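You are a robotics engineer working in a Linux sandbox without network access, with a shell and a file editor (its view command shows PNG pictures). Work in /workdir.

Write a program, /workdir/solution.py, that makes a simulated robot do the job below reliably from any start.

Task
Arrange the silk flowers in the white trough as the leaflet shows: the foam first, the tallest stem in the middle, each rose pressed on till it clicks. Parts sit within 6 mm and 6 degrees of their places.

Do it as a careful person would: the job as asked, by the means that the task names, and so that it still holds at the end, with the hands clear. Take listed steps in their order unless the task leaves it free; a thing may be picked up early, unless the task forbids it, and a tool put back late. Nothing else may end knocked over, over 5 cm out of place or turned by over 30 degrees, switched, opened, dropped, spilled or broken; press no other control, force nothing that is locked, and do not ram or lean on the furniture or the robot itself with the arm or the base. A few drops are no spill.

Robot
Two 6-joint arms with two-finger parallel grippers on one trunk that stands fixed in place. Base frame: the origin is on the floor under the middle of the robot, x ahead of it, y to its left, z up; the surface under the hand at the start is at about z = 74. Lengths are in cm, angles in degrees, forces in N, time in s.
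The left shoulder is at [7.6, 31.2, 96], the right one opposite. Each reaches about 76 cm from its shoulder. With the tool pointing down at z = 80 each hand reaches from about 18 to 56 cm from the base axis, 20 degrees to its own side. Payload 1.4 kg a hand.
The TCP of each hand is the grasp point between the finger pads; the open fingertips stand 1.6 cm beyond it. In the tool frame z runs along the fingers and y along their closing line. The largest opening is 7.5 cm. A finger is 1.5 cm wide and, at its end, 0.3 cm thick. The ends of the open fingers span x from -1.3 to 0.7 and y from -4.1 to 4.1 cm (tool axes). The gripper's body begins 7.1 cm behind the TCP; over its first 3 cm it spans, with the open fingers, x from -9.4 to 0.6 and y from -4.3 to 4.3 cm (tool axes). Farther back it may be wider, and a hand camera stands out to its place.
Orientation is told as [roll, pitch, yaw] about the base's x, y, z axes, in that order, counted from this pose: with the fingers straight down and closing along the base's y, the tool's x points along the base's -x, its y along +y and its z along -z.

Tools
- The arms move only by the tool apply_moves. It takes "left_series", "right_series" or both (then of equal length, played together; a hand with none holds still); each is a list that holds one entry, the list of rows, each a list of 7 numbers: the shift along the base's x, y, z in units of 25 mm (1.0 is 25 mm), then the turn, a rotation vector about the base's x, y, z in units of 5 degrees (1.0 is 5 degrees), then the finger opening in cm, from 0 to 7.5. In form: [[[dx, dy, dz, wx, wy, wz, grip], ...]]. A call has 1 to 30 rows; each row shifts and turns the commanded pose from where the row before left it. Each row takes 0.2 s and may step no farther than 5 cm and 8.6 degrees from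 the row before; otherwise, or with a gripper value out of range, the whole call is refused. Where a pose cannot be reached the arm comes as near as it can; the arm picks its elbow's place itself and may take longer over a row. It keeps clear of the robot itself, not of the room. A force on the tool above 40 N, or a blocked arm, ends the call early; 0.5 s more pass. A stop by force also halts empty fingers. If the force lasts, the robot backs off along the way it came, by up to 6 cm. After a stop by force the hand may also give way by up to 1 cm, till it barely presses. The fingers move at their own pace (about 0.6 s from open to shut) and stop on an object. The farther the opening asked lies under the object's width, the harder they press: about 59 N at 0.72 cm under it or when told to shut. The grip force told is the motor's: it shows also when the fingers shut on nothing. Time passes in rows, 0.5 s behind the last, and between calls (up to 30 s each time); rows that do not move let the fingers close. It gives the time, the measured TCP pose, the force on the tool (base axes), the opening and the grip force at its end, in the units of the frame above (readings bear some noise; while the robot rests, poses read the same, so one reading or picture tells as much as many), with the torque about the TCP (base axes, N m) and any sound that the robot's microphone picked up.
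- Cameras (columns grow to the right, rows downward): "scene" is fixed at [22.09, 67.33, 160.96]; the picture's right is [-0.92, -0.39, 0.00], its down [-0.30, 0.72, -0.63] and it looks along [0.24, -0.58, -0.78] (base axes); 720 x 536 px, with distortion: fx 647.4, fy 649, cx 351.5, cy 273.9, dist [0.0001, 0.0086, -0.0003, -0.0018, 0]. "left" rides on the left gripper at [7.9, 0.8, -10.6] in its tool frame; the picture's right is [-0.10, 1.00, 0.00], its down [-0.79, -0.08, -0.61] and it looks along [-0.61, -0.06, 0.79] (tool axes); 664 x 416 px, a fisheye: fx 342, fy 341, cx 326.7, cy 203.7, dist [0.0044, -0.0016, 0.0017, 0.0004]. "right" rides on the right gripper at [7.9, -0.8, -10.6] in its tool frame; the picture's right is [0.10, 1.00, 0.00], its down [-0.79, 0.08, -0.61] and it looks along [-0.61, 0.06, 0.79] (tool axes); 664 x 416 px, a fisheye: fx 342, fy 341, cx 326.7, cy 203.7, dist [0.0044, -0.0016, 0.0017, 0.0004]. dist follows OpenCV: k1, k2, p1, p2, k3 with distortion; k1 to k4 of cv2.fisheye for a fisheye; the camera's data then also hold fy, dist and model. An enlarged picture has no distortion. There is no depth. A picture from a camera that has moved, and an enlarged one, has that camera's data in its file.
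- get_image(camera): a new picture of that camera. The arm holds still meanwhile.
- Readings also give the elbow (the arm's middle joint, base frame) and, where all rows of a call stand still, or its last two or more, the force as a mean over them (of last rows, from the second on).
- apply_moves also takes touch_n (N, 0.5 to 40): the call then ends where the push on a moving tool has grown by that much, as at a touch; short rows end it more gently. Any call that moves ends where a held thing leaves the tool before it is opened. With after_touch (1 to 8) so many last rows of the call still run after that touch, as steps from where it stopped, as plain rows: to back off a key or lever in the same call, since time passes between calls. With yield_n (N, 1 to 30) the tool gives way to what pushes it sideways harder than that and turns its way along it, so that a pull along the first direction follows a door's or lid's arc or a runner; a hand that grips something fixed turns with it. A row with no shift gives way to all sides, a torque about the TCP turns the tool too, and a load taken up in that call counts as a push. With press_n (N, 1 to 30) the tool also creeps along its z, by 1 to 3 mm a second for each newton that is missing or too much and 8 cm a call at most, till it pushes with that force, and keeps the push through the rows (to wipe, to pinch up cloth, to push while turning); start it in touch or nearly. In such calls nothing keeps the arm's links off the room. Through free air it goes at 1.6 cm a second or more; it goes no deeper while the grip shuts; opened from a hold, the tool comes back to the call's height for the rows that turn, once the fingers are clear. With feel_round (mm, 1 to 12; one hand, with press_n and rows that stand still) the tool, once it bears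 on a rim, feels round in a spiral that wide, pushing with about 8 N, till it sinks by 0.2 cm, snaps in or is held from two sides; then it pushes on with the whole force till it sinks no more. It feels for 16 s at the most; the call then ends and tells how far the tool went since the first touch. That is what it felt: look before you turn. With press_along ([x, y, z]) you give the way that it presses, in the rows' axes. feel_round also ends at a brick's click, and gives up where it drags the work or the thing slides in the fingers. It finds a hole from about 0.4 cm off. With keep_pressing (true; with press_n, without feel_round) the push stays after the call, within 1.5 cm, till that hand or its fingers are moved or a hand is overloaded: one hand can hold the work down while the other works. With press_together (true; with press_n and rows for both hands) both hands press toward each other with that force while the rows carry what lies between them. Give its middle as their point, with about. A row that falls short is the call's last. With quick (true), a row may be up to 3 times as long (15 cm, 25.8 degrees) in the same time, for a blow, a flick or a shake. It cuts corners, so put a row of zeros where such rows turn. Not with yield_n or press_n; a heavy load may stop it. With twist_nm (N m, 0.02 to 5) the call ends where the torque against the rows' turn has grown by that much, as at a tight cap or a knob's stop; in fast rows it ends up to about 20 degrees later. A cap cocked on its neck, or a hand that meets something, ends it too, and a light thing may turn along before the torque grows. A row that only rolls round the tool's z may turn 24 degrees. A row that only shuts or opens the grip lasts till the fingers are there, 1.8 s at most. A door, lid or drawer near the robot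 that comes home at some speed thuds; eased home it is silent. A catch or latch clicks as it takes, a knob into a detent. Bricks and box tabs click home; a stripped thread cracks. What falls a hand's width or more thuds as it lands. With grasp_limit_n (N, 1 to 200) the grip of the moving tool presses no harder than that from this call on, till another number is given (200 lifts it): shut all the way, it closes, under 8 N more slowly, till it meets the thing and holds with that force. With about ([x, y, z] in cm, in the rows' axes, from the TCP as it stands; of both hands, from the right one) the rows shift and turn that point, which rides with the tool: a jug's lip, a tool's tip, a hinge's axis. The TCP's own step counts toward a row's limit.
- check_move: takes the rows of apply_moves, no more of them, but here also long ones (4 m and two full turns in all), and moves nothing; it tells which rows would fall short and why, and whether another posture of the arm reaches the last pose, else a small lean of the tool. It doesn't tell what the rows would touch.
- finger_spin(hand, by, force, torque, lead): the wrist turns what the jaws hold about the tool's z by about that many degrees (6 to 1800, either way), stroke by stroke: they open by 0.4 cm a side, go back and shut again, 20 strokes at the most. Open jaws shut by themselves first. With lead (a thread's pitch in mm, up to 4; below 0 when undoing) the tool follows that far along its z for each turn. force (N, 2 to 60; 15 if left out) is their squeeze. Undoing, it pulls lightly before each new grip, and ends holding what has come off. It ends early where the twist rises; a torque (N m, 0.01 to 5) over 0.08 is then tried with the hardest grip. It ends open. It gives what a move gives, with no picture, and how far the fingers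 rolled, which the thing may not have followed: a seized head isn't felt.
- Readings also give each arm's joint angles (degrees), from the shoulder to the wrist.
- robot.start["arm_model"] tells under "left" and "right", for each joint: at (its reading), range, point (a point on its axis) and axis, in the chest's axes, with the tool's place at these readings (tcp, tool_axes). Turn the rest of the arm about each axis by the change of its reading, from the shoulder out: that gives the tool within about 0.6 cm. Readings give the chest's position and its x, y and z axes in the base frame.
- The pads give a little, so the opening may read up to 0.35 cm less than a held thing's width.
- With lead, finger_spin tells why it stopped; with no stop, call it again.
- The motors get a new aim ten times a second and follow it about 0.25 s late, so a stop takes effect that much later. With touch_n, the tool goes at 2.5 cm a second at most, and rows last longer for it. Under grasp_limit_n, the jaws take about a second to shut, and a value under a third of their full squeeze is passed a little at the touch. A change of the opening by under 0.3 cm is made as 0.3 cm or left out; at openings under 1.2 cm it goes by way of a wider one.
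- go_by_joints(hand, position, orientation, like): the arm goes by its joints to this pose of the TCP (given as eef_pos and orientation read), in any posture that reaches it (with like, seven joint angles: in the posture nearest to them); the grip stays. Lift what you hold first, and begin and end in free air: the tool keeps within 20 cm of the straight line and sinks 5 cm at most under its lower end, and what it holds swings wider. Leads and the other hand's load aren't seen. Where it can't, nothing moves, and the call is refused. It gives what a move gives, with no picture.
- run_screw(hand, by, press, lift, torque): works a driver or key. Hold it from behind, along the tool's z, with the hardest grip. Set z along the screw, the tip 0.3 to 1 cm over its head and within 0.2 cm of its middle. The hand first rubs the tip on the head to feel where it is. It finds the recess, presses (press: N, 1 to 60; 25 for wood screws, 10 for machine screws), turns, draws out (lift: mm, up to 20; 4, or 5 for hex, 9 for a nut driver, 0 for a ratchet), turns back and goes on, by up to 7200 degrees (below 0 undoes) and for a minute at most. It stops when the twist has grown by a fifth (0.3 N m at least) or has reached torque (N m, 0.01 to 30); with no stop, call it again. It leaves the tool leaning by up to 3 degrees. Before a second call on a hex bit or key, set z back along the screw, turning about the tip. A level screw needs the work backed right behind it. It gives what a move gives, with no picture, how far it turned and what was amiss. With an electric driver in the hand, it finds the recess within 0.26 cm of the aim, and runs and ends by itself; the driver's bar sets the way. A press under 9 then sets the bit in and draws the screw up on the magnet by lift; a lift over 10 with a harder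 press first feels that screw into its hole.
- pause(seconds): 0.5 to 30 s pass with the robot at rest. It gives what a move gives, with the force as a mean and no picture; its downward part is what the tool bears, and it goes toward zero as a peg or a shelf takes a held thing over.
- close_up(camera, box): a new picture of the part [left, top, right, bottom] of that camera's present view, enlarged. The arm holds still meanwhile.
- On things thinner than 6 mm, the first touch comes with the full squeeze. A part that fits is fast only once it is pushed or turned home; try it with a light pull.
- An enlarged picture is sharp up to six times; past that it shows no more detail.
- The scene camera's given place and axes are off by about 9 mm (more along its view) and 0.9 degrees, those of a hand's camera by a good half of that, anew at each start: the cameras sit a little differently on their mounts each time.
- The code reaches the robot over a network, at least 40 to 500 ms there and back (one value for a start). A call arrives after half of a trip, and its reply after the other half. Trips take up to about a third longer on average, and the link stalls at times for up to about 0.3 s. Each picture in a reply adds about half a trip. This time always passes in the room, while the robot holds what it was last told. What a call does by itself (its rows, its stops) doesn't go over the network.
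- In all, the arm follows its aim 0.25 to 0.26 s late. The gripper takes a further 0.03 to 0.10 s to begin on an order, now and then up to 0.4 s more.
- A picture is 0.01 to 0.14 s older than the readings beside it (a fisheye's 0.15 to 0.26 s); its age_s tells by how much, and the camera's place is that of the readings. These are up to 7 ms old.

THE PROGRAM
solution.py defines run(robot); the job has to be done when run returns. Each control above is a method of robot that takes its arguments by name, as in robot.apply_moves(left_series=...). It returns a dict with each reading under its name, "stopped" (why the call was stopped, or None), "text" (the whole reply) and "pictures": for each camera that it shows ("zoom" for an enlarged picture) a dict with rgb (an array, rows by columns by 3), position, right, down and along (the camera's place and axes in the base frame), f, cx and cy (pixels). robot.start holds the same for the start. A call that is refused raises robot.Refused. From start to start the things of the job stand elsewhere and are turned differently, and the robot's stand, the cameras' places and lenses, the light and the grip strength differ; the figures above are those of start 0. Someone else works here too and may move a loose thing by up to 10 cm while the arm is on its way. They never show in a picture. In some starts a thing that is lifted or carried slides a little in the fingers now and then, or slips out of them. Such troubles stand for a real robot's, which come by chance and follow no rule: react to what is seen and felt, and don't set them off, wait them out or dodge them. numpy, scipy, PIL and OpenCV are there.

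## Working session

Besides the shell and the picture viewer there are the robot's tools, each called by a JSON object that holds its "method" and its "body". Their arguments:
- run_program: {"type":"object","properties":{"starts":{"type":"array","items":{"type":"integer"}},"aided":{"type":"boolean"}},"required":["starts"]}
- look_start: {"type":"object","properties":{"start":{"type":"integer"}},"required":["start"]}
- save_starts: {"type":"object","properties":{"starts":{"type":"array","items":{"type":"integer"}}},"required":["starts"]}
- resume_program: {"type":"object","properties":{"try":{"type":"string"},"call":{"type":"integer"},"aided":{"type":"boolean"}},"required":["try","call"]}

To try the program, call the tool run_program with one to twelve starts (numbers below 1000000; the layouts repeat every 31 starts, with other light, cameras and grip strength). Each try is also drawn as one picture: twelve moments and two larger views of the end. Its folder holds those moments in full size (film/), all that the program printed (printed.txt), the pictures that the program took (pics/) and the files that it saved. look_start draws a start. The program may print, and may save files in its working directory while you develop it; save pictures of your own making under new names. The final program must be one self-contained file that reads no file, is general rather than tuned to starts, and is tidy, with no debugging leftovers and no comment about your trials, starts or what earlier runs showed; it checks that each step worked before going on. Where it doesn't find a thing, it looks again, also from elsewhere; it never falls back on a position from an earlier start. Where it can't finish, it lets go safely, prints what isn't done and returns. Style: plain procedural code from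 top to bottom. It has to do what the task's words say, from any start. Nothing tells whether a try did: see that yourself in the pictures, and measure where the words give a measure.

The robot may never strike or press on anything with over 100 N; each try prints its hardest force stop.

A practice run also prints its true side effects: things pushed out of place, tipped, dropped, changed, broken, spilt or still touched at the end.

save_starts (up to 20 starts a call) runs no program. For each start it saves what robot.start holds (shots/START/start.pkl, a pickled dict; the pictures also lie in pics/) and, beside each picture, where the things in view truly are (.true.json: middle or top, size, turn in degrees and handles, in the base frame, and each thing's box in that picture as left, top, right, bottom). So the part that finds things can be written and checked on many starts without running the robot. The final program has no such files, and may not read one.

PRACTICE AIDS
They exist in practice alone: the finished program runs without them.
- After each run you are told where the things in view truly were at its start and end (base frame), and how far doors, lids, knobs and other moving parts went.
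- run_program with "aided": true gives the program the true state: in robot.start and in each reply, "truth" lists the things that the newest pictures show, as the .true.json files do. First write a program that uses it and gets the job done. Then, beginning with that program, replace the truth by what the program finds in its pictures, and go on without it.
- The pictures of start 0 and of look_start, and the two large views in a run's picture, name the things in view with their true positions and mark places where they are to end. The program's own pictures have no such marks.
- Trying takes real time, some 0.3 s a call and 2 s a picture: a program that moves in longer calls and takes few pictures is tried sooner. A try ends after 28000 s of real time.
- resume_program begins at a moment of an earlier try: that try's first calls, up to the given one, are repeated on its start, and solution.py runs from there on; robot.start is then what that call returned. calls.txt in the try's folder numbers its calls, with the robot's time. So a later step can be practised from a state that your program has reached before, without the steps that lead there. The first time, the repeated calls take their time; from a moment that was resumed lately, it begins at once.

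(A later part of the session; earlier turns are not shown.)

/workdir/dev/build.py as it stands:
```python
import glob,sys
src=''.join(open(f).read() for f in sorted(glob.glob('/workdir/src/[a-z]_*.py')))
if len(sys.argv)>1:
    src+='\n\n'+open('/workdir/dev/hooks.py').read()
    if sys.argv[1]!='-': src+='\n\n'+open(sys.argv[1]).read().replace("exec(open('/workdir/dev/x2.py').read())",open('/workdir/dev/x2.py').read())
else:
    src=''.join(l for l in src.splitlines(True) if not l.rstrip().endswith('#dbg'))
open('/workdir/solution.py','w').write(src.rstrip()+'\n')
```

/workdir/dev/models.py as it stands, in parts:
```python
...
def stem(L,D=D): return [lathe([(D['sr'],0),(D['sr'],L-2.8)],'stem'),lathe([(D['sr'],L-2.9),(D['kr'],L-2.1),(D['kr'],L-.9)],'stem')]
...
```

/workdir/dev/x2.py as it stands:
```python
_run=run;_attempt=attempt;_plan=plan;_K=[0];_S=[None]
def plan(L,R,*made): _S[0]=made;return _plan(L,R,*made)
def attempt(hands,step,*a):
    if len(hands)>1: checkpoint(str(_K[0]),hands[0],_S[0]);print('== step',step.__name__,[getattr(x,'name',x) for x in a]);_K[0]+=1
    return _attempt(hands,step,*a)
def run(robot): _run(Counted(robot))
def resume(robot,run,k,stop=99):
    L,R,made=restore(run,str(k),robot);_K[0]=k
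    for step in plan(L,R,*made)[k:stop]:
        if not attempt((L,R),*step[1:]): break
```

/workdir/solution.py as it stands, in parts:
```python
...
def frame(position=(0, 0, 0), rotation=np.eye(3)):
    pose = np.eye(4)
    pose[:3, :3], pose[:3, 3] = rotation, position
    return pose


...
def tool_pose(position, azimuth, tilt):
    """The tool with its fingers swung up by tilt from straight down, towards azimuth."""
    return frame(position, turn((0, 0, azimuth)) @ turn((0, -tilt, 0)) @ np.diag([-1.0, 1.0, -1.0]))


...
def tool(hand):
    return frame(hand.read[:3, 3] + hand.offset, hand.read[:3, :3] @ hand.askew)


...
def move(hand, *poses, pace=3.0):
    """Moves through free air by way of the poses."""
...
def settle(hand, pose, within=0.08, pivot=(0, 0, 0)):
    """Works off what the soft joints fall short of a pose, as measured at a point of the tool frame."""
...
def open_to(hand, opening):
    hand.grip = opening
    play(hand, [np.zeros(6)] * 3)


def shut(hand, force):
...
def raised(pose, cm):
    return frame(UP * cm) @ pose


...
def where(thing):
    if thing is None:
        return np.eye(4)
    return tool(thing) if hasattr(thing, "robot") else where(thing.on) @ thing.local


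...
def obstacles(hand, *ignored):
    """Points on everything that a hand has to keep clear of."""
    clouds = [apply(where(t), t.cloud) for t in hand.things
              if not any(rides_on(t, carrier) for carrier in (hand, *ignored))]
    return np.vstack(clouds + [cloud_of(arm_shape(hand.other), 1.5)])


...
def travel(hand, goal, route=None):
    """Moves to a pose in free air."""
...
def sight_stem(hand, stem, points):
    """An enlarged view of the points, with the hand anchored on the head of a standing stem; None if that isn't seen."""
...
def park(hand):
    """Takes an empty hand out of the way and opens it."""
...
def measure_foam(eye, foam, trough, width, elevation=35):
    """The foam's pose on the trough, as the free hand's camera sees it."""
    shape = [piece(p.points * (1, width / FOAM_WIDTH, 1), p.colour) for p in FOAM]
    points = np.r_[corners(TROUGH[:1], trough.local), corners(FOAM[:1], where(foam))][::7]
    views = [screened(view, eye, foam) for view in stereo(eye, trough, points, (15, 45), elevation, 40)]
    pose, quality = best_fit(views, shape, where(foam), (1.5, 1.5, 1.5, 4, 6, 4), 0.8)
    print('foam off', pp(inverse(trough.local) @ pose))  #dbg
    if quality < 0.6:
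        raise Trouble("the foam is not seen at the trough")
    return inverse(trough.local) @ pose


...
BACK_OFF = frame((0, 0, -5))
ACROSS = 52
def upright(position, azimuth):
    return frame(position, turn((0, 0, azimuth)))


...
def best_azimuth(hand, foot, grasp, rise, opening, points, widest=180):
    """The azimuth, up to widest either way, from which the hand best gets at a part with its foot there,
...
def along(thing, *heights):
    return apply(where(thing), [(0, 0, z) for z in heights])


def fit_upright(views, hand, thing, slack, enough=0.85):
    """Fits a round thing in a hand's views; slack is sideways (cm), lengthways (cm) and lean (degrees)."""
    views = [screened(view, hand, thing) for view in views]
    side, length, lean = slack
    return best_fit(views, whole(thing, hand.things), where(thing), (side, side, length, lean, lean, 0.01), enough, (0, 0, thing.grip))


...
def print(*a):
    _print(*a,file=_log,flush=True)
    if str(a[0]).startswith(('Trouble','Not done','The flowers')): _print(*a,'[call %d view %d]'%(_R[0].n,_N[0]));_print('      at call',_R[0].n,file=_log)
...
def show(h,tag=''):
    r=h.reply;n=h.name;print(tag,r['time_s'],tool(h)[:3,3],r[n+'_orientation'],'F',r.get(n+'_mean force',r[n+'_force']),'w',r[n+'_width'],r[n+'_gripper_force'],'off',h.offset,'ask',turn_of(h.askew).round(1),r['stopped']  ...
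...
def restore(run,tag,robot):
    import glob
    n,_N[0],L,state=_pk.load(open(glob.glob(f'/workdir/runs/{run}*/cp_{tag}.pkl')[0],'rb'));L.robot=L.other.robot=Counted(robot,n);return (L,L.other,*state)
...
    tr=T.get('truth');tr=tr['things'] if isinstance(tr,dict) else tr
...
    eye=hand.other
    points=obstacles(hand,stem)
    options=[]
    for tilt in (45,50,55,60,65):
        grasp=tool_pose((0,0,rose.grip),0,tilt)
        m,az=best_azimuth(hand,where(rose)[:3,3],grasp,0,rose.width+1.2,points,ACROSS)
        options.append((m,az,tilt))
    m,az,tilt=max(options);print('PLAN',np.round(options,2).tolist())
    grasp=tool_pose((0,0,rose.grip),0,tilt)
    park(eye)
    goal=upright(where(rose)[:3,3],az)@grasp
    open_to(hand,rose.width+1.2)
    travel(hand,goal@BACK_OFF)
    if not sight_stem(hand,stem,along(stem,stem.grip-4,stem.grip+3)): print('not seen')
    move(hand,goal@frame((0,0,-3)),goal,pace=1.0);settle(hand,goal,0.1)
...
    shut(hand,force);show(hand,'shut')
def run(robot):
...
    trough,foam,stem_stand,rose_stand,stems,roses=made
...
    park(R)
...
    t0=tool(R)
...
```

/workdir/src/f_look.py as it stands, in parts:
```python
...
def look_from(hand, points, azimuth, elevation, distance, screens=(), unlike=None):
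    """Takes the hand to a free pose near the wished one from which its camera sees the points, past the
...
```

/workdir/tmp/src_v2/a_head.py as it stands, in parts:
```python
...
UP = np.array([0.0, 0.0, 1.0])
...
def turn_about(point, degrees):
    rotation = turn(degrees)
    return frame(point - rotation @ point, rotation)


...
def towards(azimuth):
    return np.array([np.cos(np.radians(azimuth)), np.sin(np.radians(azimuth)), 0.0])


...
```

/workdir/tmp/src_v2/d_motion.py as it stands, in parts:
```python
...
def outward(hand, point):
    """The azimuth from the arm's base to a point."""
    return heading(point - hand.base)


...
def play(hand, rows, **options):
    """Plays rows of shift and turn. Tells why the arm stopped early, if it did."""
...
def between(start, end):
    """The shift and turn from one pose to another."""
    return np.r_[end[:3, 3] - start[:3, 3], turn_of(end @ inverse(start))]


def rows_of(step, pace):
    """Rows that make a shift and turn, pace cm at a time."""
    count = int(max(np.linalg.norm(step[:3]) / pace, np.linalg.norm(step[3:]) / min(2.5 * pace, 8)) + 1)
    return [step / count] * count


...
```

```bash
cd /workdir; cp solution.py tmp/clean_v2.py; cat > dev/x6.py <<'E'
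exec(open('/workdir/dev/x2.py').read())
def tell(robot,tag):
    T=robot.get_image(camera='scene')
    tr=T.get('truth');tr=tr['things'] if isinstance(tr,dict) else tr
    print('TRUE',tag,T.get('time_s'),[(t['name'].replace(' silk','')[:9],t['centre'],t['tilt']) for t in tr if t['name'].startswith(('foam','pink','tall','white trough'))])
def grab(hand,rose,stem,foam,force):
    eye=hand.other
    points=obstacles(hand,stem)
    options=[]
    for tilt in (45,50,55,60,65):
        grasp=tool_pose((0,0,rose.grip),0,tilt)
        m,az=best_azimuth(hand,where(rose)[:3,3],grasp,0,rose.width+1.2,points,ACROSS)
        options.append((m,az,tilt))
    m,az,tilt=max(options);print('PLAN',np.round(options,2).tolist())
    grasp=tool_pose((0,0,rose.grip),0,tilt)
    park(eye)
    goal=upright(where(rose)[:3,3],az)@grasp
    open_to(hand,rose.width+1.2)
    travel(hand,goal@BACK_OFF)
    if not sight_stem(hand,stem,along(stem,stem.grip-4,stem.grip+3)): print('not seen')
    move(hand,goal@frame((0,0,-3)),goal,pace=1.0);settle(hand,goal,0.1)
    tell(hand.robot,'before shut')
    shut(hand,force);show(hand,'shut')
def run(robot):
    L,R,made=restore('032_start3','12',robot);robot=L.robot
    trough,foam,stem_stand,rose_stand,stems,roses=made
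    rose=roses[0]
    tell(robot,'start')
    park(R)
    grab(R,rose,stems[0],foam,6);tell(robot,'gripped')
    t0=tool(R)
    settle(R,frame((0,0.5,0))@t0,0.05);show(R,'side');tell(robot,'sideways')
    open_to(R,rose.width+1.6);tell(robot,'released')
    robot.pause(seconds=10);tell(robot,'+10')
    settle(R,t0,0.05);shut(R,6);tell(robot,'gripped')
    settle(R,raised(t0,0.7),0.05);show(R,'up');tell(robot,'lifted')
    settle(R,t0,0.05);tell(robot,'down')
    open_to(R,rose.width+1.6);tell(robot,'released')
    robot.pause(seconds=10);tell(robot,'+10')
    robot.pause(seconds=30);tell(robot,'+40')
E
python3 dev/build.py dev/x6.py
```

```text
(no output)
```

{"method": "resume_program", "body": {"try": "032_start3", "call": 662, "aided": true}}

```text
start 3: the program ran to its end; ended at 965 s after 53 calls; force stops 0; side effects: none; picture: runs/035_start3/film.png
truly, at the start (base frame, cm): white trough middle [49.7, 4.1, 76.9], turned -90.0 degrees; foam block middle [36.7, 4.1, 77.3], turned -90.0 degrees; short stem middle [43.3, 39.5, 80.7], turned -70.0 degrees; medium stem middle [46.4, 44.6, 82.5], turned -70.0 degrees; tall stem middle [52.1, 30.7, 84.3], turned -70.0 degrees; medium stem middle [49.5, 37.8, 82.5], turned -70.0 degrees; short stem middle [45.9, 32.4, 80.7], turned -70.0 degrees; leaf sprig middle [37.3, 41.4, 81.8], turned -70.0 degrees; leaf sprig middle [42.5, 27.4, 81.8], turned -70.0 degrees; blue silk rose middle [40.9, -30.3, 77.4], turned -116.0 degrees; white silk rose middle [46.1, -36.7, 77.4], turned -116.0 degrees; pink silk rose middle [43.9, -24.0, 77.4], turned -116.0 degrees; white silk rose middle [52.2, -24.1, 77.4], turned -116.0 degrees; blue silk rose middle [49.1, -30.4, 77.4], turned -116.0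 degrees; flower head stand middle [45.5, -28.7, 75.1], turned -116.0 degrees; stem stand middle [45.0, 36.1, 76.1], turned -70.0 degrees
truly, at the end (base frame, cm): white trough middle [49.7, 4.1, 76.9], turned -90.0 degrees; foam block middle [49.7, 4.0, 78.0], turned -90.0 degrees; short stem middle [49.5, 13.3, 83.1], turned 148.0 degrees; medium stem middle [49.6, 8.6, 84.9], turned -117.0 degrees; tall stem middle [49.9, 4.3, 86.7], turned -103.0 degrees; medium stem middle [49.7, -0.6, 84.9], turned -62.0 degrees; short stem middle [49.8, -5.3, 83.1], turned -35.0 degrees; leaf sprig middle [37.3, 41.4, 81.8], turned -70.0 degrees; leaf sprig middle [42.5, 27.4, 81.8], turned -70.0 degrees; blue silk rose middle [50.0, -5.5, 89.6], turned -48.0 degrees; white silk rose middle [49.6, 8.6, 93.2], turned -58.0 degrees; pink silk rose middle [50.2, 4.6, 96.8], turned -82.0 degrees; white silk rose middle [49.7, -0.6, 93.2], turned -75.0 degrees; blue silk rose middle [49.3, 13.5, 89.6], turned -35.0 degrees; leaflet middle [75.9, 5.6, 87.3], turned -91.0 degrees; stem stand middle [45.0, 36.1, 76.1], turned -70.0 degrees
```

```bash
cd /workdir; d=$(ls -d runs/* | tail -1); echo $d; grep -v "^   " $d/log.txt | cut -c1-260
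```

```text
runs/035_start3
TRUE start None [('white tro', [49.7, 4.1, 76.9], 0), ('foam bloc', [49.6, 4.0, 78.0], 0), ('tall stem', [49.7, 4.0, 86.7], 0), ('pink rose', [49.7, 4.0, 96.8], 0)]
PLAN [[1.41, 51.86, 45.0], [1.41, 51.86, 50.0], [1.36, 51.86, 55.0], [1.23, 51.86, 60.0], [1.14, 51.86, 65.0]]
TRUE before shut None [('white tro', [49.7, 4.1, 76.9], 0), ('foam bloc', [49.6, 4.0, 78.0], 0), ('tall stem', [49.7, 4.0, 86.7], 0), ('pink rose', [49.7, 4.0, 96.8], 0)]
shut 880.6 [49.92  4.11 97.37] [3.8, -49.5, 48.9] F [-0.63, -0.26, -0.01] w 3.71 6.0 off [ 0.24  0.6  -0.11] ask [ 1.7 -0.8 -1.7]  
TRUE gripped None [('white tro', [49.7, 4.1, 76.9], 0), ('foam bloc', [49.6, 4.0, 78.0], 0), ('tall stem', [49.7, 4.0, 86.7], 1), ('pink rose', [49.8, 3.9, 96.8], 1)]
side 887.0 [50.04  4.65 97.36] [3.4, -50.0, 49.2] F [1.7, 1.0, 0.5] w 3.71 6.2 off [ 0.24  0.6  -0.11] ask [ 1.7 -0.8 -1.7]  
TRUE sideways None [('white tro', [49.7, 4.1, 76.9], 0), ('foam bloc', [49.6, 4.0, 78.0], 0), ('tall stem', [49.8, 4.2, 86.7], 2), ('pink rose', [49.9, 4.4, 96.8], 2)]
TRUE released None [('white tro', [49.7, 4.1, 76.9], 0), ('foam bloc', [49.6, 4.0, 78.0], 0), ('tall stem', [49.9, 4.2, 86.7], 2), ('pink rose', [50.2, 4.4, 96.8], 2)]
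TRUE +10 None [('white tro', [49.7, 4.1, 76.9], 0), ('foam bloc', [49.6, 4.0, 78.0], 0), ('tall stem', [49.9, 4.2, 86.7], 2), ('pink rose', [50.2, 4.4, 96.8], 2)]
TRUE gripped None [('white tro', [49.7, 4.1, 76.9], 0), ('foam bloc', [49.6, 4.0, 78.0], 0), ('tall stem', [49.9, 4.2, 86.7], 2), ('pink rose', [50.2, 4.5, 96.9], 2)]
up 915.1 [49.93  4.14 98.05] [3.7, -49.5, 49.0] F [-0.3, -0.9, -1.1] w 3.71 5.3 off [ 0.24  0.6  -0.11] ask [ 1.7 -0.8 -1.7]  
TRUE lifted None [('white tro', [49.7, 4.1, 76.9], 0), ('foam bloc', [49.6, 4.0, 78.0], 0), ('tall stem', [49.9, 4.2, 87.2], 2), ('pink rose', [50.2, 4.5, 97.3], 2)]
TRUE down None [('white tro', [49.7, 4.1, 76.9], 0), ('foam bloc', [49.7, 4.0, 78.1], 0), ('tall stem', [49.9, 4.2, 86.7], 3), ('pink rose', [50.2, 4.5, 96.8], 3)]
TRUE released None [('white tro', [49.7, 4.1, 76.9], 0), ('foam bloc', [49.7, 4.0, 78.0], 0), ('tall stem', [49.9, 4.3, 86.7], 3), ('pink rose', [50.2, 4.6, 96.8], 3)]
TRUE +10 None [('white tro', [49.7, 4.1, 76.9], 0), ('foam bloc', [49.7, 4.0, 78.0], 0), ('tall stem', [49.9, 4.3, 86.7], 3), ('pink rose', [50.2, 4.6, 96.8], 3)]
TRUE +40 None [('white tro', [49.7, 4.1, 76.9], 0), ('foam bloc', [49.7, 4.0, 78.0], 0), ('tall stem', [49.9, 4.3, 86.7], 3), ('pink rose', [50.2, 4.6, 96.8], 3)]
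```

```bash
cd /workdir; grep "LEAN\|^shut\|PLAN" runs/033_start8/log.txt | cut -c1-200; for s in 3 7 8 9; do echo == $s; grep "in foam\|pressed\|eased" runs/032_start$s/log.txt | cut -c1-175; done
```

```text
LEAN tall stem 0.0 [ 0.37 -0.32] q 1.00 [0.03 0.03 2.9 ] lean [-1.   0.9] yaw 59.7 true [ 0.6 -0.5 96.8] [49.7, 4.0, 78.0]
PLAN [[1.41, 51.24, 45.0], [1.32, 51.24, 50.0], [1.21, 51.24, 55.0], [1.08, 51.24, 60.0], [1.11, 51.24, 65.0]]
shut 1010.9 [50.34  3.59 97.31] [2.9, -45.7, 49.1] F [0.99, 0.48, 0.22] w 3.72 6.0 off [ 0.22  0.51 -0.48] ask [ 1.5  1.  -1.1]  
LEAN tall stem 0.0 [ 0.44 -0.41] q 1.00 [-0.03 -0.03  2.92] lean [-1.4  1.3] yaw 59.7 true [ 0.6 -0.6 96.8] [49.7, 4.0, 78.0]
LEAN tall stem 0.0 [ 0.26 -0.31] q 0.98 [-0.02 -0.01  2.95] lean [-0.8  1. ] yaw 59.7 true [ 0.4 -0.4 96.8] [49.6, 4.1, 78.0]
LEAN tall stem 0.0 [-0.03 -0.02] q 0.98 [-0.04 -0.03  2.94] lean [0.  0.2] yaw 59.7 true [ 0.   0.  96.8] [49.6, 4.1, 78.0]
LEAN tall stem 0.0 [-0.12 -0.06] q 0.99 [-0.04 -0.04  2.93] lean [0.2 0.3] yaw 59.7 true [-0.1  0.  96.8] [49.6, 4.1, 78.0]
LEAN tall stem 0.0 [-0.41  0.17] q 0.99 [-0.01  0.04  2.91] lean [ 1.3 -0.5] yaw 59.7 true [-0.4  0.2 96.8] [49.6, 4.1, 78.0]
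LEAN medium stem 4.6 [-0.44 -0.44] q 0.95 [4.56 0.06 2.93] lean [1.9 1.8] yaw 104.7 true [-0.4 -0.4 93.2] [49.6, 4.1, 78.0]
PLAN [[0.3, 47.64, 45.0], [0.65, 47.64, 50.0], [0.86, 47.64, 55.0], [0.98, 47.64, 60.0], [1.08, 47.64, 65.0]]
shut 1102.0 [49.51 -0.94 93.54] [4.5, -65.7, 44.5] F [0.08, -0.02, -0.08] w 3.77 6.1 off [ 0.65  0.54 -0.3 ] ask [ 1.6  1.  -1.2]  
LEAN medium stem 4.6 [-0.36 -0.47] q 0.99 [4.56 0.04 2.95] lean [1.5 1.9] yaw 104.7 true [-0.4 -0.5 93.2] [49.6, 4.1, 78.0]
LEAN medium stem 4.6 [-0.   -0.07] q 0.98 [ 4.57 -0.02  2.94] lean [-0.1  0.4] yaw 104.8 true [ 0.   0.  93.2] [49.6, 4.2, 78.0]
LEAN medium stem 4.6 [-0.02 -0.43] q 1.00 [ 4.56 -0.04  2.93] lean [-0.1  1.8] yaw 104.8 true [ 0.  -0.4 93.2] [49.6, 4.2, 78.0]
LEAN medium stem 4.6 [-0.22 -0.44] q 0.90 [ 4.56 -0.    2.93] lean [0.8 1.8] yaw 104.7 true [-0.2 -0.4 93.2] [49.6, 4.2, 78.0]
LEAN medium stem -4.6 [ 0.34 -0.25] q 1.00 [-4.57 -0.01  2.93] lean [-1.3  0.8] yaw 64.2 true [ 0.4 -0.2 93.2] [49.6, 4.2, 78.0]
PLAN [[-1.23, 40.87, 45.0], [-1.26, 40.87, 50.0], [-0.88, -15.13, 55.0], [-1.17, -15.13, 60.0], [-1.09, -15.13, 65.0]]
shut 1178.1 [50.38  8.36 93.61] [2.1, -56.0, -16.7] F [0.08, 0.05, 0.07] w 3.72 5.6 off [ 1.19 -0.11 -0.49] ask [ 1.   0.9 -0.9]  
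LEAN medium stem -4.6 [ 0.26 -0.44] q 0.87 [-4.62 -0.    2.95] lean [-1.   1.7] yaw 64.2 true [ 0.3 -0.4 93.2] [49.6, 4.2, 78.0]
LEAN medium stem -4.6 [ 0.19 -0.3 ] q 0.88 [-4.66 -0.03  2.99] lean [-0.8  1.4] yaw 64.2 true [ 0.2 -0.2 93.3] [49.6, 4.2, 78.0]
LEAN medium stem -4.6 [-0.01 -0.02] q 0.94 [-4.64  0.02  2.94] lean [0.1 0.2] yaw 64.2 true [ 0.   0.1 93.2] [49.6, 4.2, 78.0]
LEAN medium stem -4.6 [-0.25  0.05] q 0.87 [-4.6   0.03  2.95] lean [ 1.  -0.2] yaw 64.2 true [-0.2  0.1 93.2] [49.6, 4.2, 78.0]
LEAN medium stem -4.6 [-0.29  0.18] q 0.98 [-4.6   0.03  2.92] lean [ 1.2 -0.6] yaw 64.2 true [-0.3  0.3 93.2] [49.6, 4.2, 78.0]
== 3
in foam [-0.05 -0.03  2.99] lean [0.2 0.1] yaw 59.7
in foam [ 4.59 -0.01  2.96] lean [ 0.9 -0.8] yaw 111.4
in foam [-4.56  0.01  3.02] lean [ 1.2 -0.8] yaw 65.1
in foam [ 9.12 -0.02  2.95] lean [-1.   2.1] yaw 100.7
in foam [-9.2   0.05  3.03] lean [ 1.8 -1.3] yaw 6.6
pressed True 8 [-0.25 -0.17 -0.5  -0.47  0.72 -0.06] [ 0.08 -0.03 -0.68  0.18  0.04  0.03] 524.8 [50.41 -5.45 89.66] [6.1, -39.8, 46.6] F [-2.3, -1.76, 10.73] w 3.6 52.3 off [
eased 4 [-0.05  0.09 -0.43  0.16  0.17  0.09] 531.3 [50.28 -5.33 89.91] [6.2, -39.7, 46.6] F [-1.37, -0.45, -0.37] w 3.6 52.5 off [ 0.19  0.4  -0.18] ask [ 1.9 -0.7 -1.9]  
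pressed True 9 [-0.18 -0.19 -0.5  -0.52  0.56  0.01] [ 0.09  0.05 -1.05 -0.04 -0.06  0.03] 619.8 [49.77 13.51 89.39] [-0.9, -44.1, 52.1] F [-2.05, -1.12, 6.62] w 3.71 52.0 off
eased 5 [ 0.09  0.04 -0.37 -0.19  0.24 -0.03] 627.9 [49.77 13.5  90.07] [-0.7, -43.8, 51.9] F [-1.2, -0.62, -0.63] w 3.71 51.9 off [ 0.21  0.44 -0.07] ask [ 1.4 -0.7 -1.4]  
pressed True 11 [-0.24 -0.15 -0.5  -0.47  0.69 -0.09] [ 0.04  0.11 -0.98  0.27 -0.45 -0.14] 693.2 [49.86  0.05 92.92] [1.9, -44.6, 47.0] F [0.41, -0.36, 10.4] w 3.71 51.8 off 
eased 3 [ 0.08  0.02 -0.43  0.02 -0.12  0.13] 698.1 [49.9  -0.04 93.47] [2.0, -44.2, 47.2] F [-0.9, -0.67, 2.8] w 3.71 51.4 off [-0.01  0.66 -0.08] ask [ 2.3 -0.6 -2.3]  
pressed True 13 [-0.17 -0.16 -0.5  -0.52  0.55  0.  ] [ 0.08  0.02 -0.87  0.45 -0.54  0.04] 777.4 [49.75  8.87 93.19] [2.3, -40.1, 46.5] F [0.74, 0.41, 12.75] w 3.6 52.4 off [
eased 7 [-0.07  0.06 -0.34 -0.02  0.12  0.26] 788.8 [49.6   8.91 93.72] [2.5, -39.3, 46.6] F [0.87, 0.81, -0.75] w 3.6 52.0 off [-0.12  0.72 -0.12] ask [ 2.5 -0.7 -2.3]  
pressed True 9 [-0.15 -0.13 -0.5  -0.44  0.58 -0.  ] [ 0.14 -0.04 -0.56  0.28 -0.42  0.14] 853.7 [50.33  4.42 96.9 ] [2.6, -39.8, 42.9] F [-0.68, -0.49, 9.43] w 3.67 52.5 off 
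eased 3 [ 0.05  0.02 -0.35 -0.15  0.27  0.06] 858.6 [50.24  4.48 97.11] [2.8, -39.0, 42.7] F [-0.69, -1.14, -0.02] w 3.67 51.8 off [ 0.37  0.59 -0.25] ask [ 1.4 -0.6 -1.4]  
in foam [13.3  -0.08  3.07] lean [-0.  -0.4] yaw 27.5
in foam [-13.31  -0.05   3.07] lean [0.  0.2] yaw 143.6
== 7
in foam [-0.05  0.02  2.99] lean [-0.6  0.2] yaw 64.8
in foam [ 4.58 -0.01  2.93] lean [1. 1.] yaw 108.7
in foam [-4.59 -0.    3.  ] lean [ 0.7 -0.7] yaw 69.0
in foam [ 9.23 -0.04  2.98] lean [ 0.3 -0.3] yaw 104.6
in foam [-9.29  0.04  3.04] lean [0.4 0.6] yaw 16.7
pressed True 8 [-0.25 -0.14 -0.5  -0.47  0.69 -0.05] [ 0.14 -0.19 -1.23 -0.44 -0.3  -0.56] 602.2 [50.21 -5.83 88.93] [5.2, -41.2, 44.9] F [1.84, -0.32, 6.29] w 3.74 49.7 off [
eased 4 [ 0.24 -0.08 -0.37 -0.35 -0.07  0.14] 608.9 [50.31 -5.72 89.79] [5.5, -41.1, 45.4] F [0.38, -1.03, -1.73] w 3.74 49.8 off [ 0.57 -0.67 -0.93] ask [ 2.9  2.4 -4.6]  
pressed True 12 [-0.21 -0.17 -0.5  -0.58  0.6   0.03] [ 0.07 -0.09 -1.49 -0.39 -0.28 -0.21] 686.7 [51.5  12.59 89.06] [8.6, -47.2, 36.1] F [-1.6, -2.11, 5.96] w 3.75 49.6 off 
eased 7 [ 0.17  0.02 -0.39  0.12 -0.16 -0.1 ] 698.5 [51.6  12.7  90.16] [9.3, -47.4, 35.7] F [-0.49, -1.58, -1.3] w 3.74 48.9 off [ 1.9  -1.05 -1.26] ask [ 3.9  2.1 -5.7]  
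pressed True 13 [-0.26 -0.17 -0.5  -0.51  0.75 -0.01] [-0.08  0.06 -1.34  0.05 -0.21  0.23] 774.9 [49.95 -0.92 92.48] [7.9, -43.5, 33.7] F [-1.12, -0.95, 10.99] w 3.67 51.0 of
eased 8 [ 0.15  0.08 -0.18  0.11 -0.17  0.1 ] 788.3 [50.18 -0.9  93.64] [8.0, -43.5, 33.5] F [-0.36, -0.42, -0.69] w 3.67 51.1 off [ 0.86 -0.87 -1.13] ask [ 3.5  2.5 -5.1]  
pressed True 12 [-0.15 -0.11 -0.5  -0.41  0.53  0.05] [ 0.17 -0.02 -1.49  0.05 -0.21  0.03] 866.1 [50.86  8.16 92.63] [6.8, -41.7, 34.1] F [0.59, -0.26, 6.01] w 3.64 50.6 off 
eased 6 [ 0.19 -0.12 -0.22 -0.49 -0.21 -0.16] 876.2 [50.88  8.06 93.9 ] [6.2, -41.4, 34.3] F [0.56, -1.19, -1.3] w 3.64 49.9 off [ 1.27 -0.67 -1.16] ask [ 4.1  2.2 -5.8]  
pressed True 8 [-0.18 -0.13 -0.5  -0.49  0.66 -0.03] [ 0.16 -0.05 -0.87  0.1  -0.31 -0.25] 945.6 [50.82  3.84 97.02] [9.4, -46.9, 42.7] F [0.64, -0.35, 6.39] w 3.63 50.8 off [
eased 4 [ 0.12  0.03 -0.41 -0.01 -0.29  0.08] 952.3 [50.78  3.92 97.48] [9.3, -46.8, 43.1] F [1.54, 0.66, -0.21] w 3.63 51.0 off [ 1.53 -0.69 -1.12] ask [ 3.1  2.3 -4.6]  
in foam [13.29 -0.09  3.07] lean [-0.2  0. ] yaw 30.1
in foam [-13.29  -0.07   3.07] lean [ 0.3 -0.1] yaw 146.2
== 8
in foam [-0.02  0.02  3.  ] lean [ 1.3 -0.7] yaw 59.7
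in foam [4.63 0.03 2.94] lean [-0.4  0. ] yaw 104.8
in foam [-4.59  0.01  3.02] lean [0.5 0.1] yaw 64.2
in foam [ 9.2  -0.05  2.94] lean [0.4 1.2] yaw 100.9
in foam [-9.24 -0.03  2.93] lean [-1.5  1.4] yaw 68.9
pressed True 7 [-0.23 -0.14 -0.5  -0.36  0.72 -0.04] [-0.03 -0.11 -1.12 -0.06  0.24 -0.07] 620.3 [50.31 -5.11 89.25] [1.0, -42.0, 49.4] F [-0.67, -0.87, 5.71] w 3.58 53.0 off 
eased 5 [ 0.03  0.02 -0.16 -0.3  -0.04 -0.1 ] 629.0 [50.37 -4.98 90.21] [0.5, -42.0, 49.7] F [1.3, 0.16, -0.52] w 3.58 53.0 off [ 0.3  -0.   -0.37] ask [ 0.8  0.9 -0.7]  
pressed True 11 [-0.19 -0.17 -0.5  -0.54  0.53 -0.02] [ 0.07  0.06 -1.15  0.18 -0.25 -0.17] 707.1 [50.54 13.32 89.31] [2.1, -46.4, 49.1] F [-1.68, -1.6, 7.96] w 3.71 53.2 off 
eased 7 [ 0.07  0.03 -0.14  0.05  0.05  0.17] 719.4 [50.54 13.29 90.32] [2.3, -46.1, 49.3] F [0.47, 0.22, -0.54] w 3.71 53.4 off [ 0.81 -0.12 -0.48] ask [-0.6  1.2  0.8]  
pressed True 12 [-0.26 -0.16 -0.5  -0.51  0.76  0.01] [ 0.05  0.01 -0.87  0.34 -0.31 -0.3 ] 797.1 [50.68 -0.45 93.04] [1.6, -41.0, 18.1] F [-1.21, -0.98, 12.11] w 3.67 52.9 of
eased 6 [ 0.14 -0.03 -0.44 -0.06  0.19  0.  ] 807.6 [50.77 -0.49 93.47] [1.3, -40.4, 18.6] F [0.99, 0.2, -0.37] w 3.67 53.2 off [ 0.66  0.02 -0.4 ] ask [ 0.9  1.2 -0.7]  
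pressed True 11 [-0.2  -0.16 -0.5  -0.55  0.59 -0.  ] [ 0.08  0.06 -0.68  0.26 -0.31 -0.  ] 882.8 [50.34  9.06 93.28] [1.5, -41.6, 40.3] F [-1.22, -1.44, 9.47] w 3.6 52.7 off 
eased 4 [ 0.07  0.06 -0.39 -0.14  0.28 -0.03] 889.9 [50.33  9.06 93.57] [1.6, -40.9, 40.2] F [-3.06, -2.53, -0.08] w 3.6 52.9 off [ 0.29  0.38 -0.44] ask [ 1.9  1.2 -1.5]  
pressed True 9 [-0.16 -0.13 -0.5  -0.49  0.6   0.02] [ 0.01  0.07 -0.68  0.13 -0.15 -0.1 ] 962.9 [50.    4.82 96.83] [4.5, -41.2, 41.8] F [-1.67, -1.48, 8.84] w 3.64 52.5 off 
eased 4 [ 0.03  0.04 -0.41  0.    0.   -0.1 ] 969.9 [50.02  4.79 97.1 ] [4.5, -41.0, 41.8] F [-2.57, -1.36, -0.98] w 3.64 52.6 off [-0.55  1.13 -0.38] ask [ 4.   0.9 -3.3]  
in foam [13.27 -0.03  3.07] lean [-0.2 -0.2] yaw 27.7
in foam [-13.08   0.08   3.24] lean [ 0.1 -0.3] yaw 144.0
== 9
in foam [-0.04 -0.04  2.97] lean [-1.7  1.6] yaw 59.7
in foam [4.66 0.03 2.94] lean [1.7 0. ] yaw 104.8
in foam [-4.66 -0.03  2.97] lean [-1.5  1.8] yaw 64.5
in foam [ 9.23 -0.03  2.98] lean [ 0.2 -0.6] yaw 107.4
in foam [-9.24 -0.03  2.94] lean [-1.4  1.5] yaw 69.9
pressed True 9 [-0.26 -0.13 -0.5  -0.39  0.71  0.01] [ 0.07  0.14 -0.84  0.24 -0.71 -0.  ] 649.6 [49.98 -3.88 89.6 ] [-6.3, -42.4, 55.7] F [-0.2, -0.97, 10.73] w 3.74 54.8 off
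eased 5 [ 0.14  0.01 -0.38 -0.17 -0.07 -0.03] 658.9 [50.05 -4.01 90.06] [-5.9, -41.7, 55.4] F [0.14, -0.78, -1.21] w 3.74 54.6 off [ 0.12  0.34 -1.21] ask [-2.1  2.7  1.4]  
pressed True 12 [-0.13 -0.12 -0.5  -0.46  0.52  0.05] [ 0.06  0.15 -0.84  0.16 -0.27  0.27] 747.1 [50.27 13.91 89.49] [-1.4, -57.0, 11.0] F [-1.23, -0.97, 8.69] w 3.7 54.9 off
eased 6 [ 0.05 -0.02 -0.22 -0.05 -0.01  0.22] 758.3 [50.26 13.74 90.11] [-1.7, -56.7, 11.2] F [0.18, 0.0, -0.4] w 3.7 54.4 off [ 1.46 -0.47 -1.9 ] ask [-0.7  3.  -0. ]  
pressed True 12 [-0.23 -0.16 -0.5  -0.53  0.7  -0.02] [ 0.11  0.22 -0.85  0.33 -0.54  0.27] 839.2 [49.54  1.   93.07] [-2.6, -49.5, 50.3] F [-1.8, -1.11, 10.66] w 3.59 56.9 of
eased 6 [ 0.06 -0.03 -0.39  0.01  0.17 -0.15] 850.3 [49.49  0.75 93.53] [-2.1, -48.8, 49.5] F [1.14, 0.97, 0.03] w 3.59 56.7 off [-0.04  0.39 -1.43] ask [-1.3  3.   0.6]  
pressed True 31 [-0.25 -0.19 -0.5  -0.54  0.74  0.14] [ 0.04 -0.19 -4.43 -0.55 -0.21 -0.24] 971.3 [50.45  8.23 91.4 ] [-3.0, -56.8, 1.4] F [-0.33, -1.73, 16.71] w 3.74 54.9 of
eased 19 [ 0.49  0.64 -0.06  1.49 -1.91  0.06] 1006.8 [50.9   9.06 95.77] [0.8, -58.5, -1.5] F [0.55, -1.87, -1.64] w 3.66 52.8 off [ 1.78 -1.3  -1.85] ask [-1.8  3.3  1.6]  
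pressed True 8 [-0.14 -0.12 -0.5  -0.46  0.52 -0.04] [ 0.09  0.11 -0.52  0.46 -0.4   0.07] 1084.0 [50.4   4.92 96.84] [2.4, -48.5, 42.7] F [-1.16, -1.23, 9.38] w 3.66 56.8 off
eased 2 [-0.01  0.09 -0.35  0.1   0.09  0.15] 1087.7 [50.3   4.9  97.01] [2.5, -47.9, 42.7] F [-1.03, -0.48, 0.0] w 3.66 56.8 off [ 0.24 -0.04 -1.49] ask [-1.4  3.   0.7]  
in foam [13.2   0.04  3.07] lean [ 0.2 -0.4] yaw 34.3
in foam [-13.16  -0.     2.62] lean [-0.1 -0.6] yaw 144.0
```

```bash
cd /workdir; grep "!!" runs/035_start3/log.txt | cut -c1-200; for s in 3 7 8 9; do echo == $s; grep "!!\|== step" runs/032_start$s/log.txt | cut -c1-100 | tr '\n' ';' | sed 's/apply_moves stopped: None | heard://g; s/== step//g; s/ \+/ /g'; echo; done; sed -n 640,668p runs/032_start3/calls.txt | cut -c1-220
```

```text
== 3
 survey ['left', 'right', 'stem stand', 'rose stand']; set_foam ['left', 'foam', 'trough']; set_stem ['left', 'tall stem', 'foam', 0]; set_stem ['left', 'medium stem', 'foam', 4.6]; set_stem ['left', 'medium stem', 'foam', -4.6]; set_stem ['left', 'short stem', 'foam', 9.2]; set_stem ['left', 'short stem', 'foam', -9.2]; set_rose ['right', 'blue rose', 'short stem', 'foam']; !! call 408 'snap'; set_rose ['right', 'blue rose', 'short stem', 'foam']; !! call 483 'snap'; set_rose ['right', 'white rose', 'medium stem', 'foam']; !! call 537 'snap'; set_rose ['right', 'white rose', 'medium stem', 'foam']; !! call 600 'snap'; set_rose ['right', 'pink rose', 'tall stem', 'foam']; !! call 657 'snap'; set_stem ['left', 'leaf sprig', 'foam', 13.2]; set_stem ['left', 'leaf sprig', 'foam', -13.2];
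== 7
 survey ['left', 'right', 'stem stand', 'rose stand']; set_foam ['left', 'foam', 'trough']; set_stem ['left', 'tall stem', 'foam', 0]; set_stem ['left', 'medium stem', 'foam', 4.6]; set_stem ['left', 'medium stem', 'foam', -4.6]; set_stem ['left', 'short stem', 'foam', 9.2]; set_stem ['left', 'short stem', 'foam', -9.2]; set_rose ['right', 'blue rose', 'short stem', 'foam']; !! call 449 'snap'; set_rose ['right', 'blue rose', 'short stem', 'foam']; !! call 510 'snap'; set_rose ['right', 'white rose', 'medium stem', 'foam']; !! call 572 'snap'; set_rose ['right', 'white rose', 'medium stem', 'foam']; !! call 635 'snap'; set_rose ['right', 'pink rose', 'tall stem', 'foam']; !! call 692 'snap'; set_stem ['left', 'leaf sprig', 'foam', 13.2]; set_stem ['left', 'leaf sprig', 'foam', -13.2];
== 8
 survey ['left', 'right', 'stem stand', 'rose stand']; set_foam ['left', 'foam', 'trough']; set_stem ['left', 'tall stem', 'foam', 0]; set_stem ['left', 'medium stem', 'foam', 4.6]; set_stem ['left', 'medium stem', 'foam', -4.6]; set_stem ['left', 'short stem', 'foam', 9.2]; set_stem ['left', 'short stem', 'foam', -9.2]; set_rose ['right', 'blue rose', 'short stem', 'foam']; !! call 430 'snap'; set_rose ['right', 'blue rose', 'short stem', 'foam']; !! call 488 'snap'; set_rose ['right', 'white rose', 'medium stem', 'foam']; !! call 548 'snap'; set_rose ['right', 'white rose', 'medium stem', 'foam']; !! call 605 'snap'; set_rose ['right', 'pink rose', 'tall stem', 'foam']; !! call 660 'snap'; set_stem ['left', 'leaf sprig', 'foam', 13.2]; set_stem ['left', 'leaf sprig', 'foam', -13.2];
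== 9
 survey ['left', 'right', 'stem stand', 'rose stand']; set_foam ['left', 'foam', 'trough']; set_stem ['left', 'tall stem', 'foam', 0]; set_stem ['left', 'medium stem', 'foam', 4.6]; set_stem ['left', 'medium stem', 'foam', -4.6]; set_stem ['left', 'short stem', 'foam', 9.2]; set_stem ['left', 'short stem', 'foam', -9.2]; set_rose ['right', 'blue rose', 'short stem', 'foam']; !! call 421 'snap'; set_rose ['right', 'blue rose', 'short stem', 'foam']; !! call 480 'snap'; set_rose ['right', 'white rose', 'medium stem', 'foam']; !! call 536 'snap'; set_rose ['right', 'white rose', 'medium stem', 'foam']; !! call 616 'snap'; set_rose ['right', 'pink rose', 'tall stem', 'foam']; !! call 685 'snap'; set_stem ['left', 'leaf sprig', 'foam', 13.2]; set_stem ['left', 'leaf sprig', 'foam', -13.2];
640 831.4 s apply_moves
641 832.4 s apply_moves
642 833.7 s apply_moves
643 834.9 s apply_moves
644 835.0 s close_up
645 835.8 s close_up
646 836.7 s check_move
647 839.3 s apply_moves
648 840.8 s apply_moves
649 842.2 s apply_moves
650 843.6 s apply_moves
651 845.1 s apply_moves
652 846.5 s apply_moves
653 847.9 s apply_moves
654 849.4 s apply_moves
655 850.8 s apply_moves
656 852.2 s apply_moves
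657 853.7 s apply_moves
658 855.3 s apply_moves
659 856.9 s apply_moves
660 858.6 s apply_moves
661 860.0 s apply_moves
662 861.6 s apply_moves
663 861.8 s check_move
664 865.5 s apply_moves
665 866.9 s apply_moves
666 867.1 s check_move
667 869.1 s apply_moves
668 869.2 s get_image
```

```bash
cd /workdir; cat > dev/x7.py <<'E'
exec(open('/workdir/dev/x2.py').read())
def off_of(robot):
    T=robot.get_image(camera='left')
    tr=T.get('truth');tr=tr['things'] if isinstance(tr,dict) else tr
    g=lambda n:np.array([t['centre'] for t in tr if t['name'].startswith(n)][0])
    return g('pink')-g('foam')-(0.03,0,18.8)
def grab(hand,rose,stem,foam):
    eye=hand.other
    grasp=tool_pose((0,0,rose.grip),0,45)
    m,az=best_azimuth(hand,where(rose)[:3,3],grasp,0,rose.width+1.2,obstacles(hand,stem),ACROSS)
    goal=upright(where(rose)[:3,3],az)@grasp
    open_to(hand,rose.width+1.8)
    travel(hand,goal@BACK_OFF)
    look_from(eye,along(stem,4,10,20),-25,20,34)
    if not sight_stem(hand,stem,along(stem,stem.grip-4,stem.grip+3)): print('not seen')
    move(hand,goal@frame((0,0,-3)),goal,pace=1.0);settle(hand,goal,0.1)
def centre(hand):
    for k in range(5):
        off=off_of(hand.robot)*(1,1,0)
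        if np.linalg.norm(off)<0.1: break
        settle(hand,turn_about(tool(hand)[:3,3]-17*UP,-np.degrees(np.cross(UP,off)/17))@tool(hand),0.04)
    return off
def load(hand,n):
    start=tool(hand);ahead=towards(outward(hand,start[:3,3]))
    lead=np.r_[-0.3*ahead-0.5*UP,0.85*np.cross(UP,ahead)]
    for k in range(n):
        drift=between(tool(hand),start)*(1,1,0,1,1,1);lead+=0.15*drift
        play(hand,rows_of(lead+0.6*drift,0.4)+[np.zeros(6)]*2)
    return start,lead
def unload(hand,start,lead,depth):
    for k in range(30):
        drift=between(tool(hand),start)
        if drift[2]<depth: break
        play(hand,rows_of(drift*(0.8,0.8,0,0.8,0.8,0.8)-lead,0.5)+[np.zeros(6)]*2)
def run(robot):
    L,R,made=restore('032_start3','12',robot);robot=L.robot
    trough,foam,stem_stand,rose_stand,stems,roses=made
    rose=roses[0]
    park(R)
    grab(R,rose,stems[0],foam);home=tool(R)
    for force,n,depth in ((4,0,0),(4,0,0),(200,8,0.05),(200,8,0.25),(200,8,0.5),(30,8,0.05),(30,8,0.25),(200,0,0),(30,4,1)):
        off=off_of(robot)*(1,1,0)
        settle(R,turn_about(home[:3,3]-17*UP,np.degrees(np.cross(UP,off)/17))@home,0.08)
        shut(R,force);out=[centre(R)]
        if n:
            start,lead=load(R,n);out.append(off_of(robot));f1=R.reply['right_force'][2];z1=tool(R)[2,3]-start[2,3]
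            unload(R,start,lead,depth);out.append(off_of(robot));print('   load',f1,z1,R.reply['right_force'][2],tool(R)[2,3]-start[2,3])
        before=tool(R)
        open_to(R,rose.width+1.8);out+=['|',off_of(robot)]
        for s in (4,10,30): robot.pause(seconds=s);out.append(off_of(robot))
        print('V',force,n,depth,*[o if isinstance(o,str) else '(%.1f %.1f %.1f)'%tuple(o) for o in out],'hand',between(before,tool(R))[:3])
E
python3 dev/build.py dev/x7.py
```

```text
(no output)
```

{"method": "resume_program", "body": {"try": "032_start3", "call": 662, "aided": true}}

```text
start 3: the program ran to its end; ended at 1520 s after 278 calls; force stops 0; side effects: sf head3 is still touched; picture: runs/036_start3/film.png
truly, at the start (base frame, cm): white trough middle [49.7, 4.1, 76.9], turned -90.0 degrees; foam block middle [36.7, 4.1, 77.3], turned -90.0 degrees; short stem middle [43.3, 39.5, 80.7], turned -70.0 degrees; medium stem middle [46.4, 44.6, 82.5], turned -70.0 degrees; tall stem middle [52.1, 30.7, 84.3], turned -70.0 degrees; medium stem middle [49.5, 37.8, 82.5], turned -70.0 degrees; short stem middle [45.9, 32.4, 80.7], turned -70.0 degrees; leaf sprig middle [37.3, 41.4, 81.8], turned -70.0 degrees; leaf sprig middle [42.5, 27.4, 81.8], turned -70.0 degrees; blue silk rose middle [40.9, -30.3, 77.4], turned -116.0 degrees; white silk rose middle [46.1, -36.7, 77.4], turned -116.0 degrees; pink silk rose middle [43.9, -24.0, 77.4], turned -116.0 degrees; white silk rose middle [52.2, -24.1, 77.4], turned -116.0 degrees; blue silk rose middle [49.1, -30.4, 77.4], turned -116.0 degrees; flower head stand middle [45.5, -28.7, 75.1], turned -116.0 degrees; stem stand middle [45.0, 36.1, 76.1], turned -70.0 degrees
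truly, at the end (base frame, cm): white trough middle [49.7, 4.1, 76.9], turned -90.0 degrees; foam block middle [49.7, 4.0, 78.0], turned -90.0 degrees; short stem middle [49.5, 13.3, 83.1], turned 149.0 degrees; medium stem middle [49.6, 8.6, 84.9], turned -117.0 degrees; tall stem middle [49.7, 4.1, 86.7], turned -104.0 degrees; medium stem middle [49.8, -0.5, 84.9], turned -62.0 degrees; short stem middle [49.8, -5.3, 83.1], turned -35.0 degrees; leaf sprig middle [37.3, 41.4, 81.8], turned -70.0 degrees; leaf sprig middle [42.5, 27.4, 81.8], turned -70.0 degrees; blue silk rose middle [50.0, -5.5, 89.6], turned -48.0 degrees; white silk rose middle [49.6, 8.6, 93.2], turned -58.0 degrees; pink silk rose middle [49.7, 4.1, 96.8], turned -83.0 degrees; white silk rose middle [50.0, -0.3, 93.2], turned -76.0 degrees; blue silk rose middle [49.3, 13.5, 89.6], turned -35.0 degrees; leaflet middle [75.9, 5.6, 87.3], turned -91.0 degrees; flower head stand middle [45.3, -28.6, 75.1], turned -116.0 degrees
```

```bash
cd /workdir; d=$(ls -d runs/* | tail -1); echo $d; grep "^V\|load\|not seen" $d/log.txt | cut -c1-260
```

```text
runs/036_start3
V 4 0 0 (0.1 0.0 0.0) | (-0.0 0.0 -0.0) (-0.0 0.0 -0.0) (-0.0 0.0 -0.0) (-0.0 0.0 -0.0) hand [ 0.01 -0.02 -0.14]
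V 4 0 0 (0.1 0.0 0.0) | (-0.0 0.0 -0.0) (-0.0 0.0 -0.0) (-0.0 0.0 -0.0) (-0.0 0.0 -0.0) hand [-0.01  0.02  0.  ]
   load 5.9 -0.20999999999999375 1.3 -0.04999999999999716
V 200 8 0.05 (-0.0 0.0 -0.0) (-0.0 0.0 -0.0) (-0.0 0.1 -0.0) | (-0.0 0.1 -0.0) (-0.0 0.1 -0.0) (-0.0 0.1 -0.0) (-0.0 0.1 -0.0) hand [-0.32 -0.19 -0.51]
   load 5.7 -0.20000000000000284 5.7 -0.20000000000000284
V 200 8 0.25 (-0.0 0.0 -0.0) (-0.0 0.0 -0.0) (-0.0 0.0 -0.0) | (-0.1 0.1 -0.0) (-0.1 0.1 -0.0) (-0.1 0.1 -0.0) (-0.0 0.1 -0.0) hand [-0.91 -0.7  -1.71]
   load 4.6 -0.21000000000000796 4.6 -0.21000000000000796
V 200 8 0.5 (-0.0 0.0 -0.0) (-0.1 0.0 -0.0) (-0.1 0.0 -0.0) | (-0.0 0.0 -0.0) (-0.0 0.0 -0.0) (-0.0 0.0 -0.0) (-0.0 0.0 -0.0) hand [-0.47 -0.3  -1.23]
   load 4.3 -0.20000000000000284 1.6 -0.04000000000000625
V 30 8 0.05 (-0.0 0.0 -0.0) (-0.0 0.0 -0.0) (0.1 0.0 -0.0) | (-0.0 0.0 -0.0) (-0.0 0.0 -0.0) (-0.0 0.0 -0.0) (-0.0 0.0 -0.0) hand [-0.41 -0.36 -0.65]
   load 4.4 -0.29999999999999716 2.0 -0.23999999999999488
V 30 8 0.25 (-0.0 0.0 0.0) (-0.0 0.1 -0.0) (-0.0 0.1 -0.0) | (-0.1 0.0 -0.0) (-0.1 0.0 -0.0) (-0.1 0.0 -0.0) (-0.1 0.0 -0.0) hand [-0.41 -0.27 -0.27]
V 200 0 0 (-0.0 0.0 -0.0) | (-0.0 0.0 -0.0) (-0.0 0.0 -0.0) (-0.0 0.0 -0.0) (-0.0 0.0 -0.0) hand [-0.06 -0.05 -0.05]
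   load 4.5 -0.10000000000000853 4.5 -0.10000000000000853
V 30 4 1 (-0.0 0.0 -0.0) (-0.0 -0.1 -0.0) (-0.0 -0.1 -0.0) | (-0.0 0.1 -0.0) (-0.0 0.1 -0.0) (-0.0 0.1 -0.0) (-0.0 0.1 -0.0) hand [-0.62 -0.45 -1.24]
```

```bash
cd /workdir; sed -i "s/restore('032_start3','12'/restore('032_start8','12'/; s/for force,n,depth in .*/for force,n,depth in ((4,0,0),(4,0,0),(4,0,0),(200,0,0),(200,8,0.05),(4,0,0)):/" dev/x7.py; python3 dev/build.py dev/x7.py
```

```text
(no output)
```

{"method": "resume_program", "body": {"try": "032_start8", "call": 666, "aided": true}}

```text
start 8: the program ran to its end; ended at 1475 s after 224 calls; force stops 0; side effects: none; picture: runs/037_start8/film.png
truly, at the start (base frame, cm): white trough middle [49.7, 4.1, 76.9], turned -90.0 degrees; foam block middle [36.9, 1.7, 77.3], turned -94.0 degrees; short stem middle [49.5, 39.8, 80.7], turned -64.0 degrees; medium stem middle [52.1, 45.3, 82.5], turned -64.0 degrees; tall stem middle [59.2, 32.0, 84.3], turned -64.0 degrees; medium stem middle [55.8, 38.8, 82.5], turned -64.0 degrees; short stem middle [52.8, 33.1, 80.7], turned -64.0 degrees; leaf sprig middle [43.4, 41.2, 81.8], turned -64.0 degrees; leaf sprig middle [50.0, 27.7, 81.8], turned -64.0 degrees; blue silk rose middle [48.7, -30.8, 77.4], turned -121.0 degrees; white silk rose middle [53.3, -37.7, 77.4], turned -121.0 degrees; pink silk rose middle [52.3, -24.8, 77.4], turned -121.0 degrees; white silk rose middle [60.5, -25.7, 77.4], turned -121.0 degrees; blue silk rose middle [56.9, -31.7, 77.4], turned -121.0 degrees; stem stand middle [51.6, 36.7, 76.1], turned -64.0 degrees; flower head stand middle [53.5, -29.6, 75.1], turned -121.0 degrees
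truly, at the end (base frame, cm): white trough middle [49.7, 4.1, 76.9], turned -90.0 degrees; foam block middle [49.7, 4.0, 78.0], turned -90.0 degrees; short stem middle [49.8, 13.1, 83.1], turned -80.0 degrees; medium stem middle [49.9, 8.5, 84.9], turned -86.0 degrees; tall stem middle [49.8, 3.9, 86.7], turned -85.0 degrees; medium stem middle [49.6, -0.8, 84.9], turned -61.0 degrees; short stem middle [49.8, -5.3, 83.1], turned -45.0 degrees; leaf sprig middle [43.4, 41.2, 81.8], turned -64.0 degrees; leaf sprig middle [50.0, 27.7, 81.8], turned -64.0 degrees; blue silk rose middle [49.8, -5.5, 89.6], turned -87.0 degrees; white silk rose middle [50.2, 8.3, 93.2], turned -63.0 degrees; pink silk rose middle [49.7, 3.9, 96.8], turned -86.0 degrees; white silk rose middle [49.3, -1.1, 93.2], turned -110.0 degrees; blue silk rose middle [50.1, 12.9, 89.6], turned -42.0 degrees; leaflet middle [75.6, 5.4, 87.3], turned -90.0 degrees; stem stand middle [51.5, 36.7, 76.1], turned -64.0 degrees
```

```bash
cd /workdir; d=$(ls -d runs/* | tail -1); echo $d; grep "^V\|load\|not seen" $d/log.txt | cut -c1-260
```

```text
runs/037_start8
V 4 0 0 (-0.0 0.0 -0.0) | (-0.0 0.0 -0.0) (-0.0 0.0 -0.0) (-0.0 0.0 -0.0) (-0.0 0.0 -0.0) hand [ 0.01 -0.03  0.01]
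V 4 0 0 (0.1 0.0 -0.0) | (0.1 0.0 -0.0) (0.1 0.0 -0.0) (0.1 0.0 -0.0) (0.1 0.0 -0.0) hand [-0.1  -0.13 -0.21]
V 4 0 0 (0.2 0.1 -0.0) | (-0.0 -0.1 -0.0) (-0.0 -0.1 -0.0) (-0.0 -0.1 -0.0) (-0.0 -0.1 -0.0) hand [ 0.03 -0.04 -0.03]
V 200 0 0 (-0.0 0.0 -0.0) | (-0.1 0.0 -0.0) (-0.1 0.0 -0.0) (-0.1 0.0 -0.0) (-0.1 0.0 -0.0) hand [ 0.05 -0.09 -0.02]
   load 5.2 -0.20000000000000284 1.5 -0.04999999999999716
V 200 8 0.05 (-0.0 0.0 -0.0) (0.1 0.0 -0.0) (0.1 0.1 -0.0) | (0.1 0.0 -0.0) (0.1 0.0 -0.0) (0.1 0.0 -0.0) (0.1 0.0 -0.0) hand [-0.4  -0.21 -0.31]
V 4 0 0 (0.1 0.0 -0.0) | (-0.0 -0.1 -0.0) (-0.0 -0.1 -0.0) (-0.0 -0.1 -0.0) (-0.0 -0.1 -0.0) hand [ 0.08 -0.04 -0.07]
```

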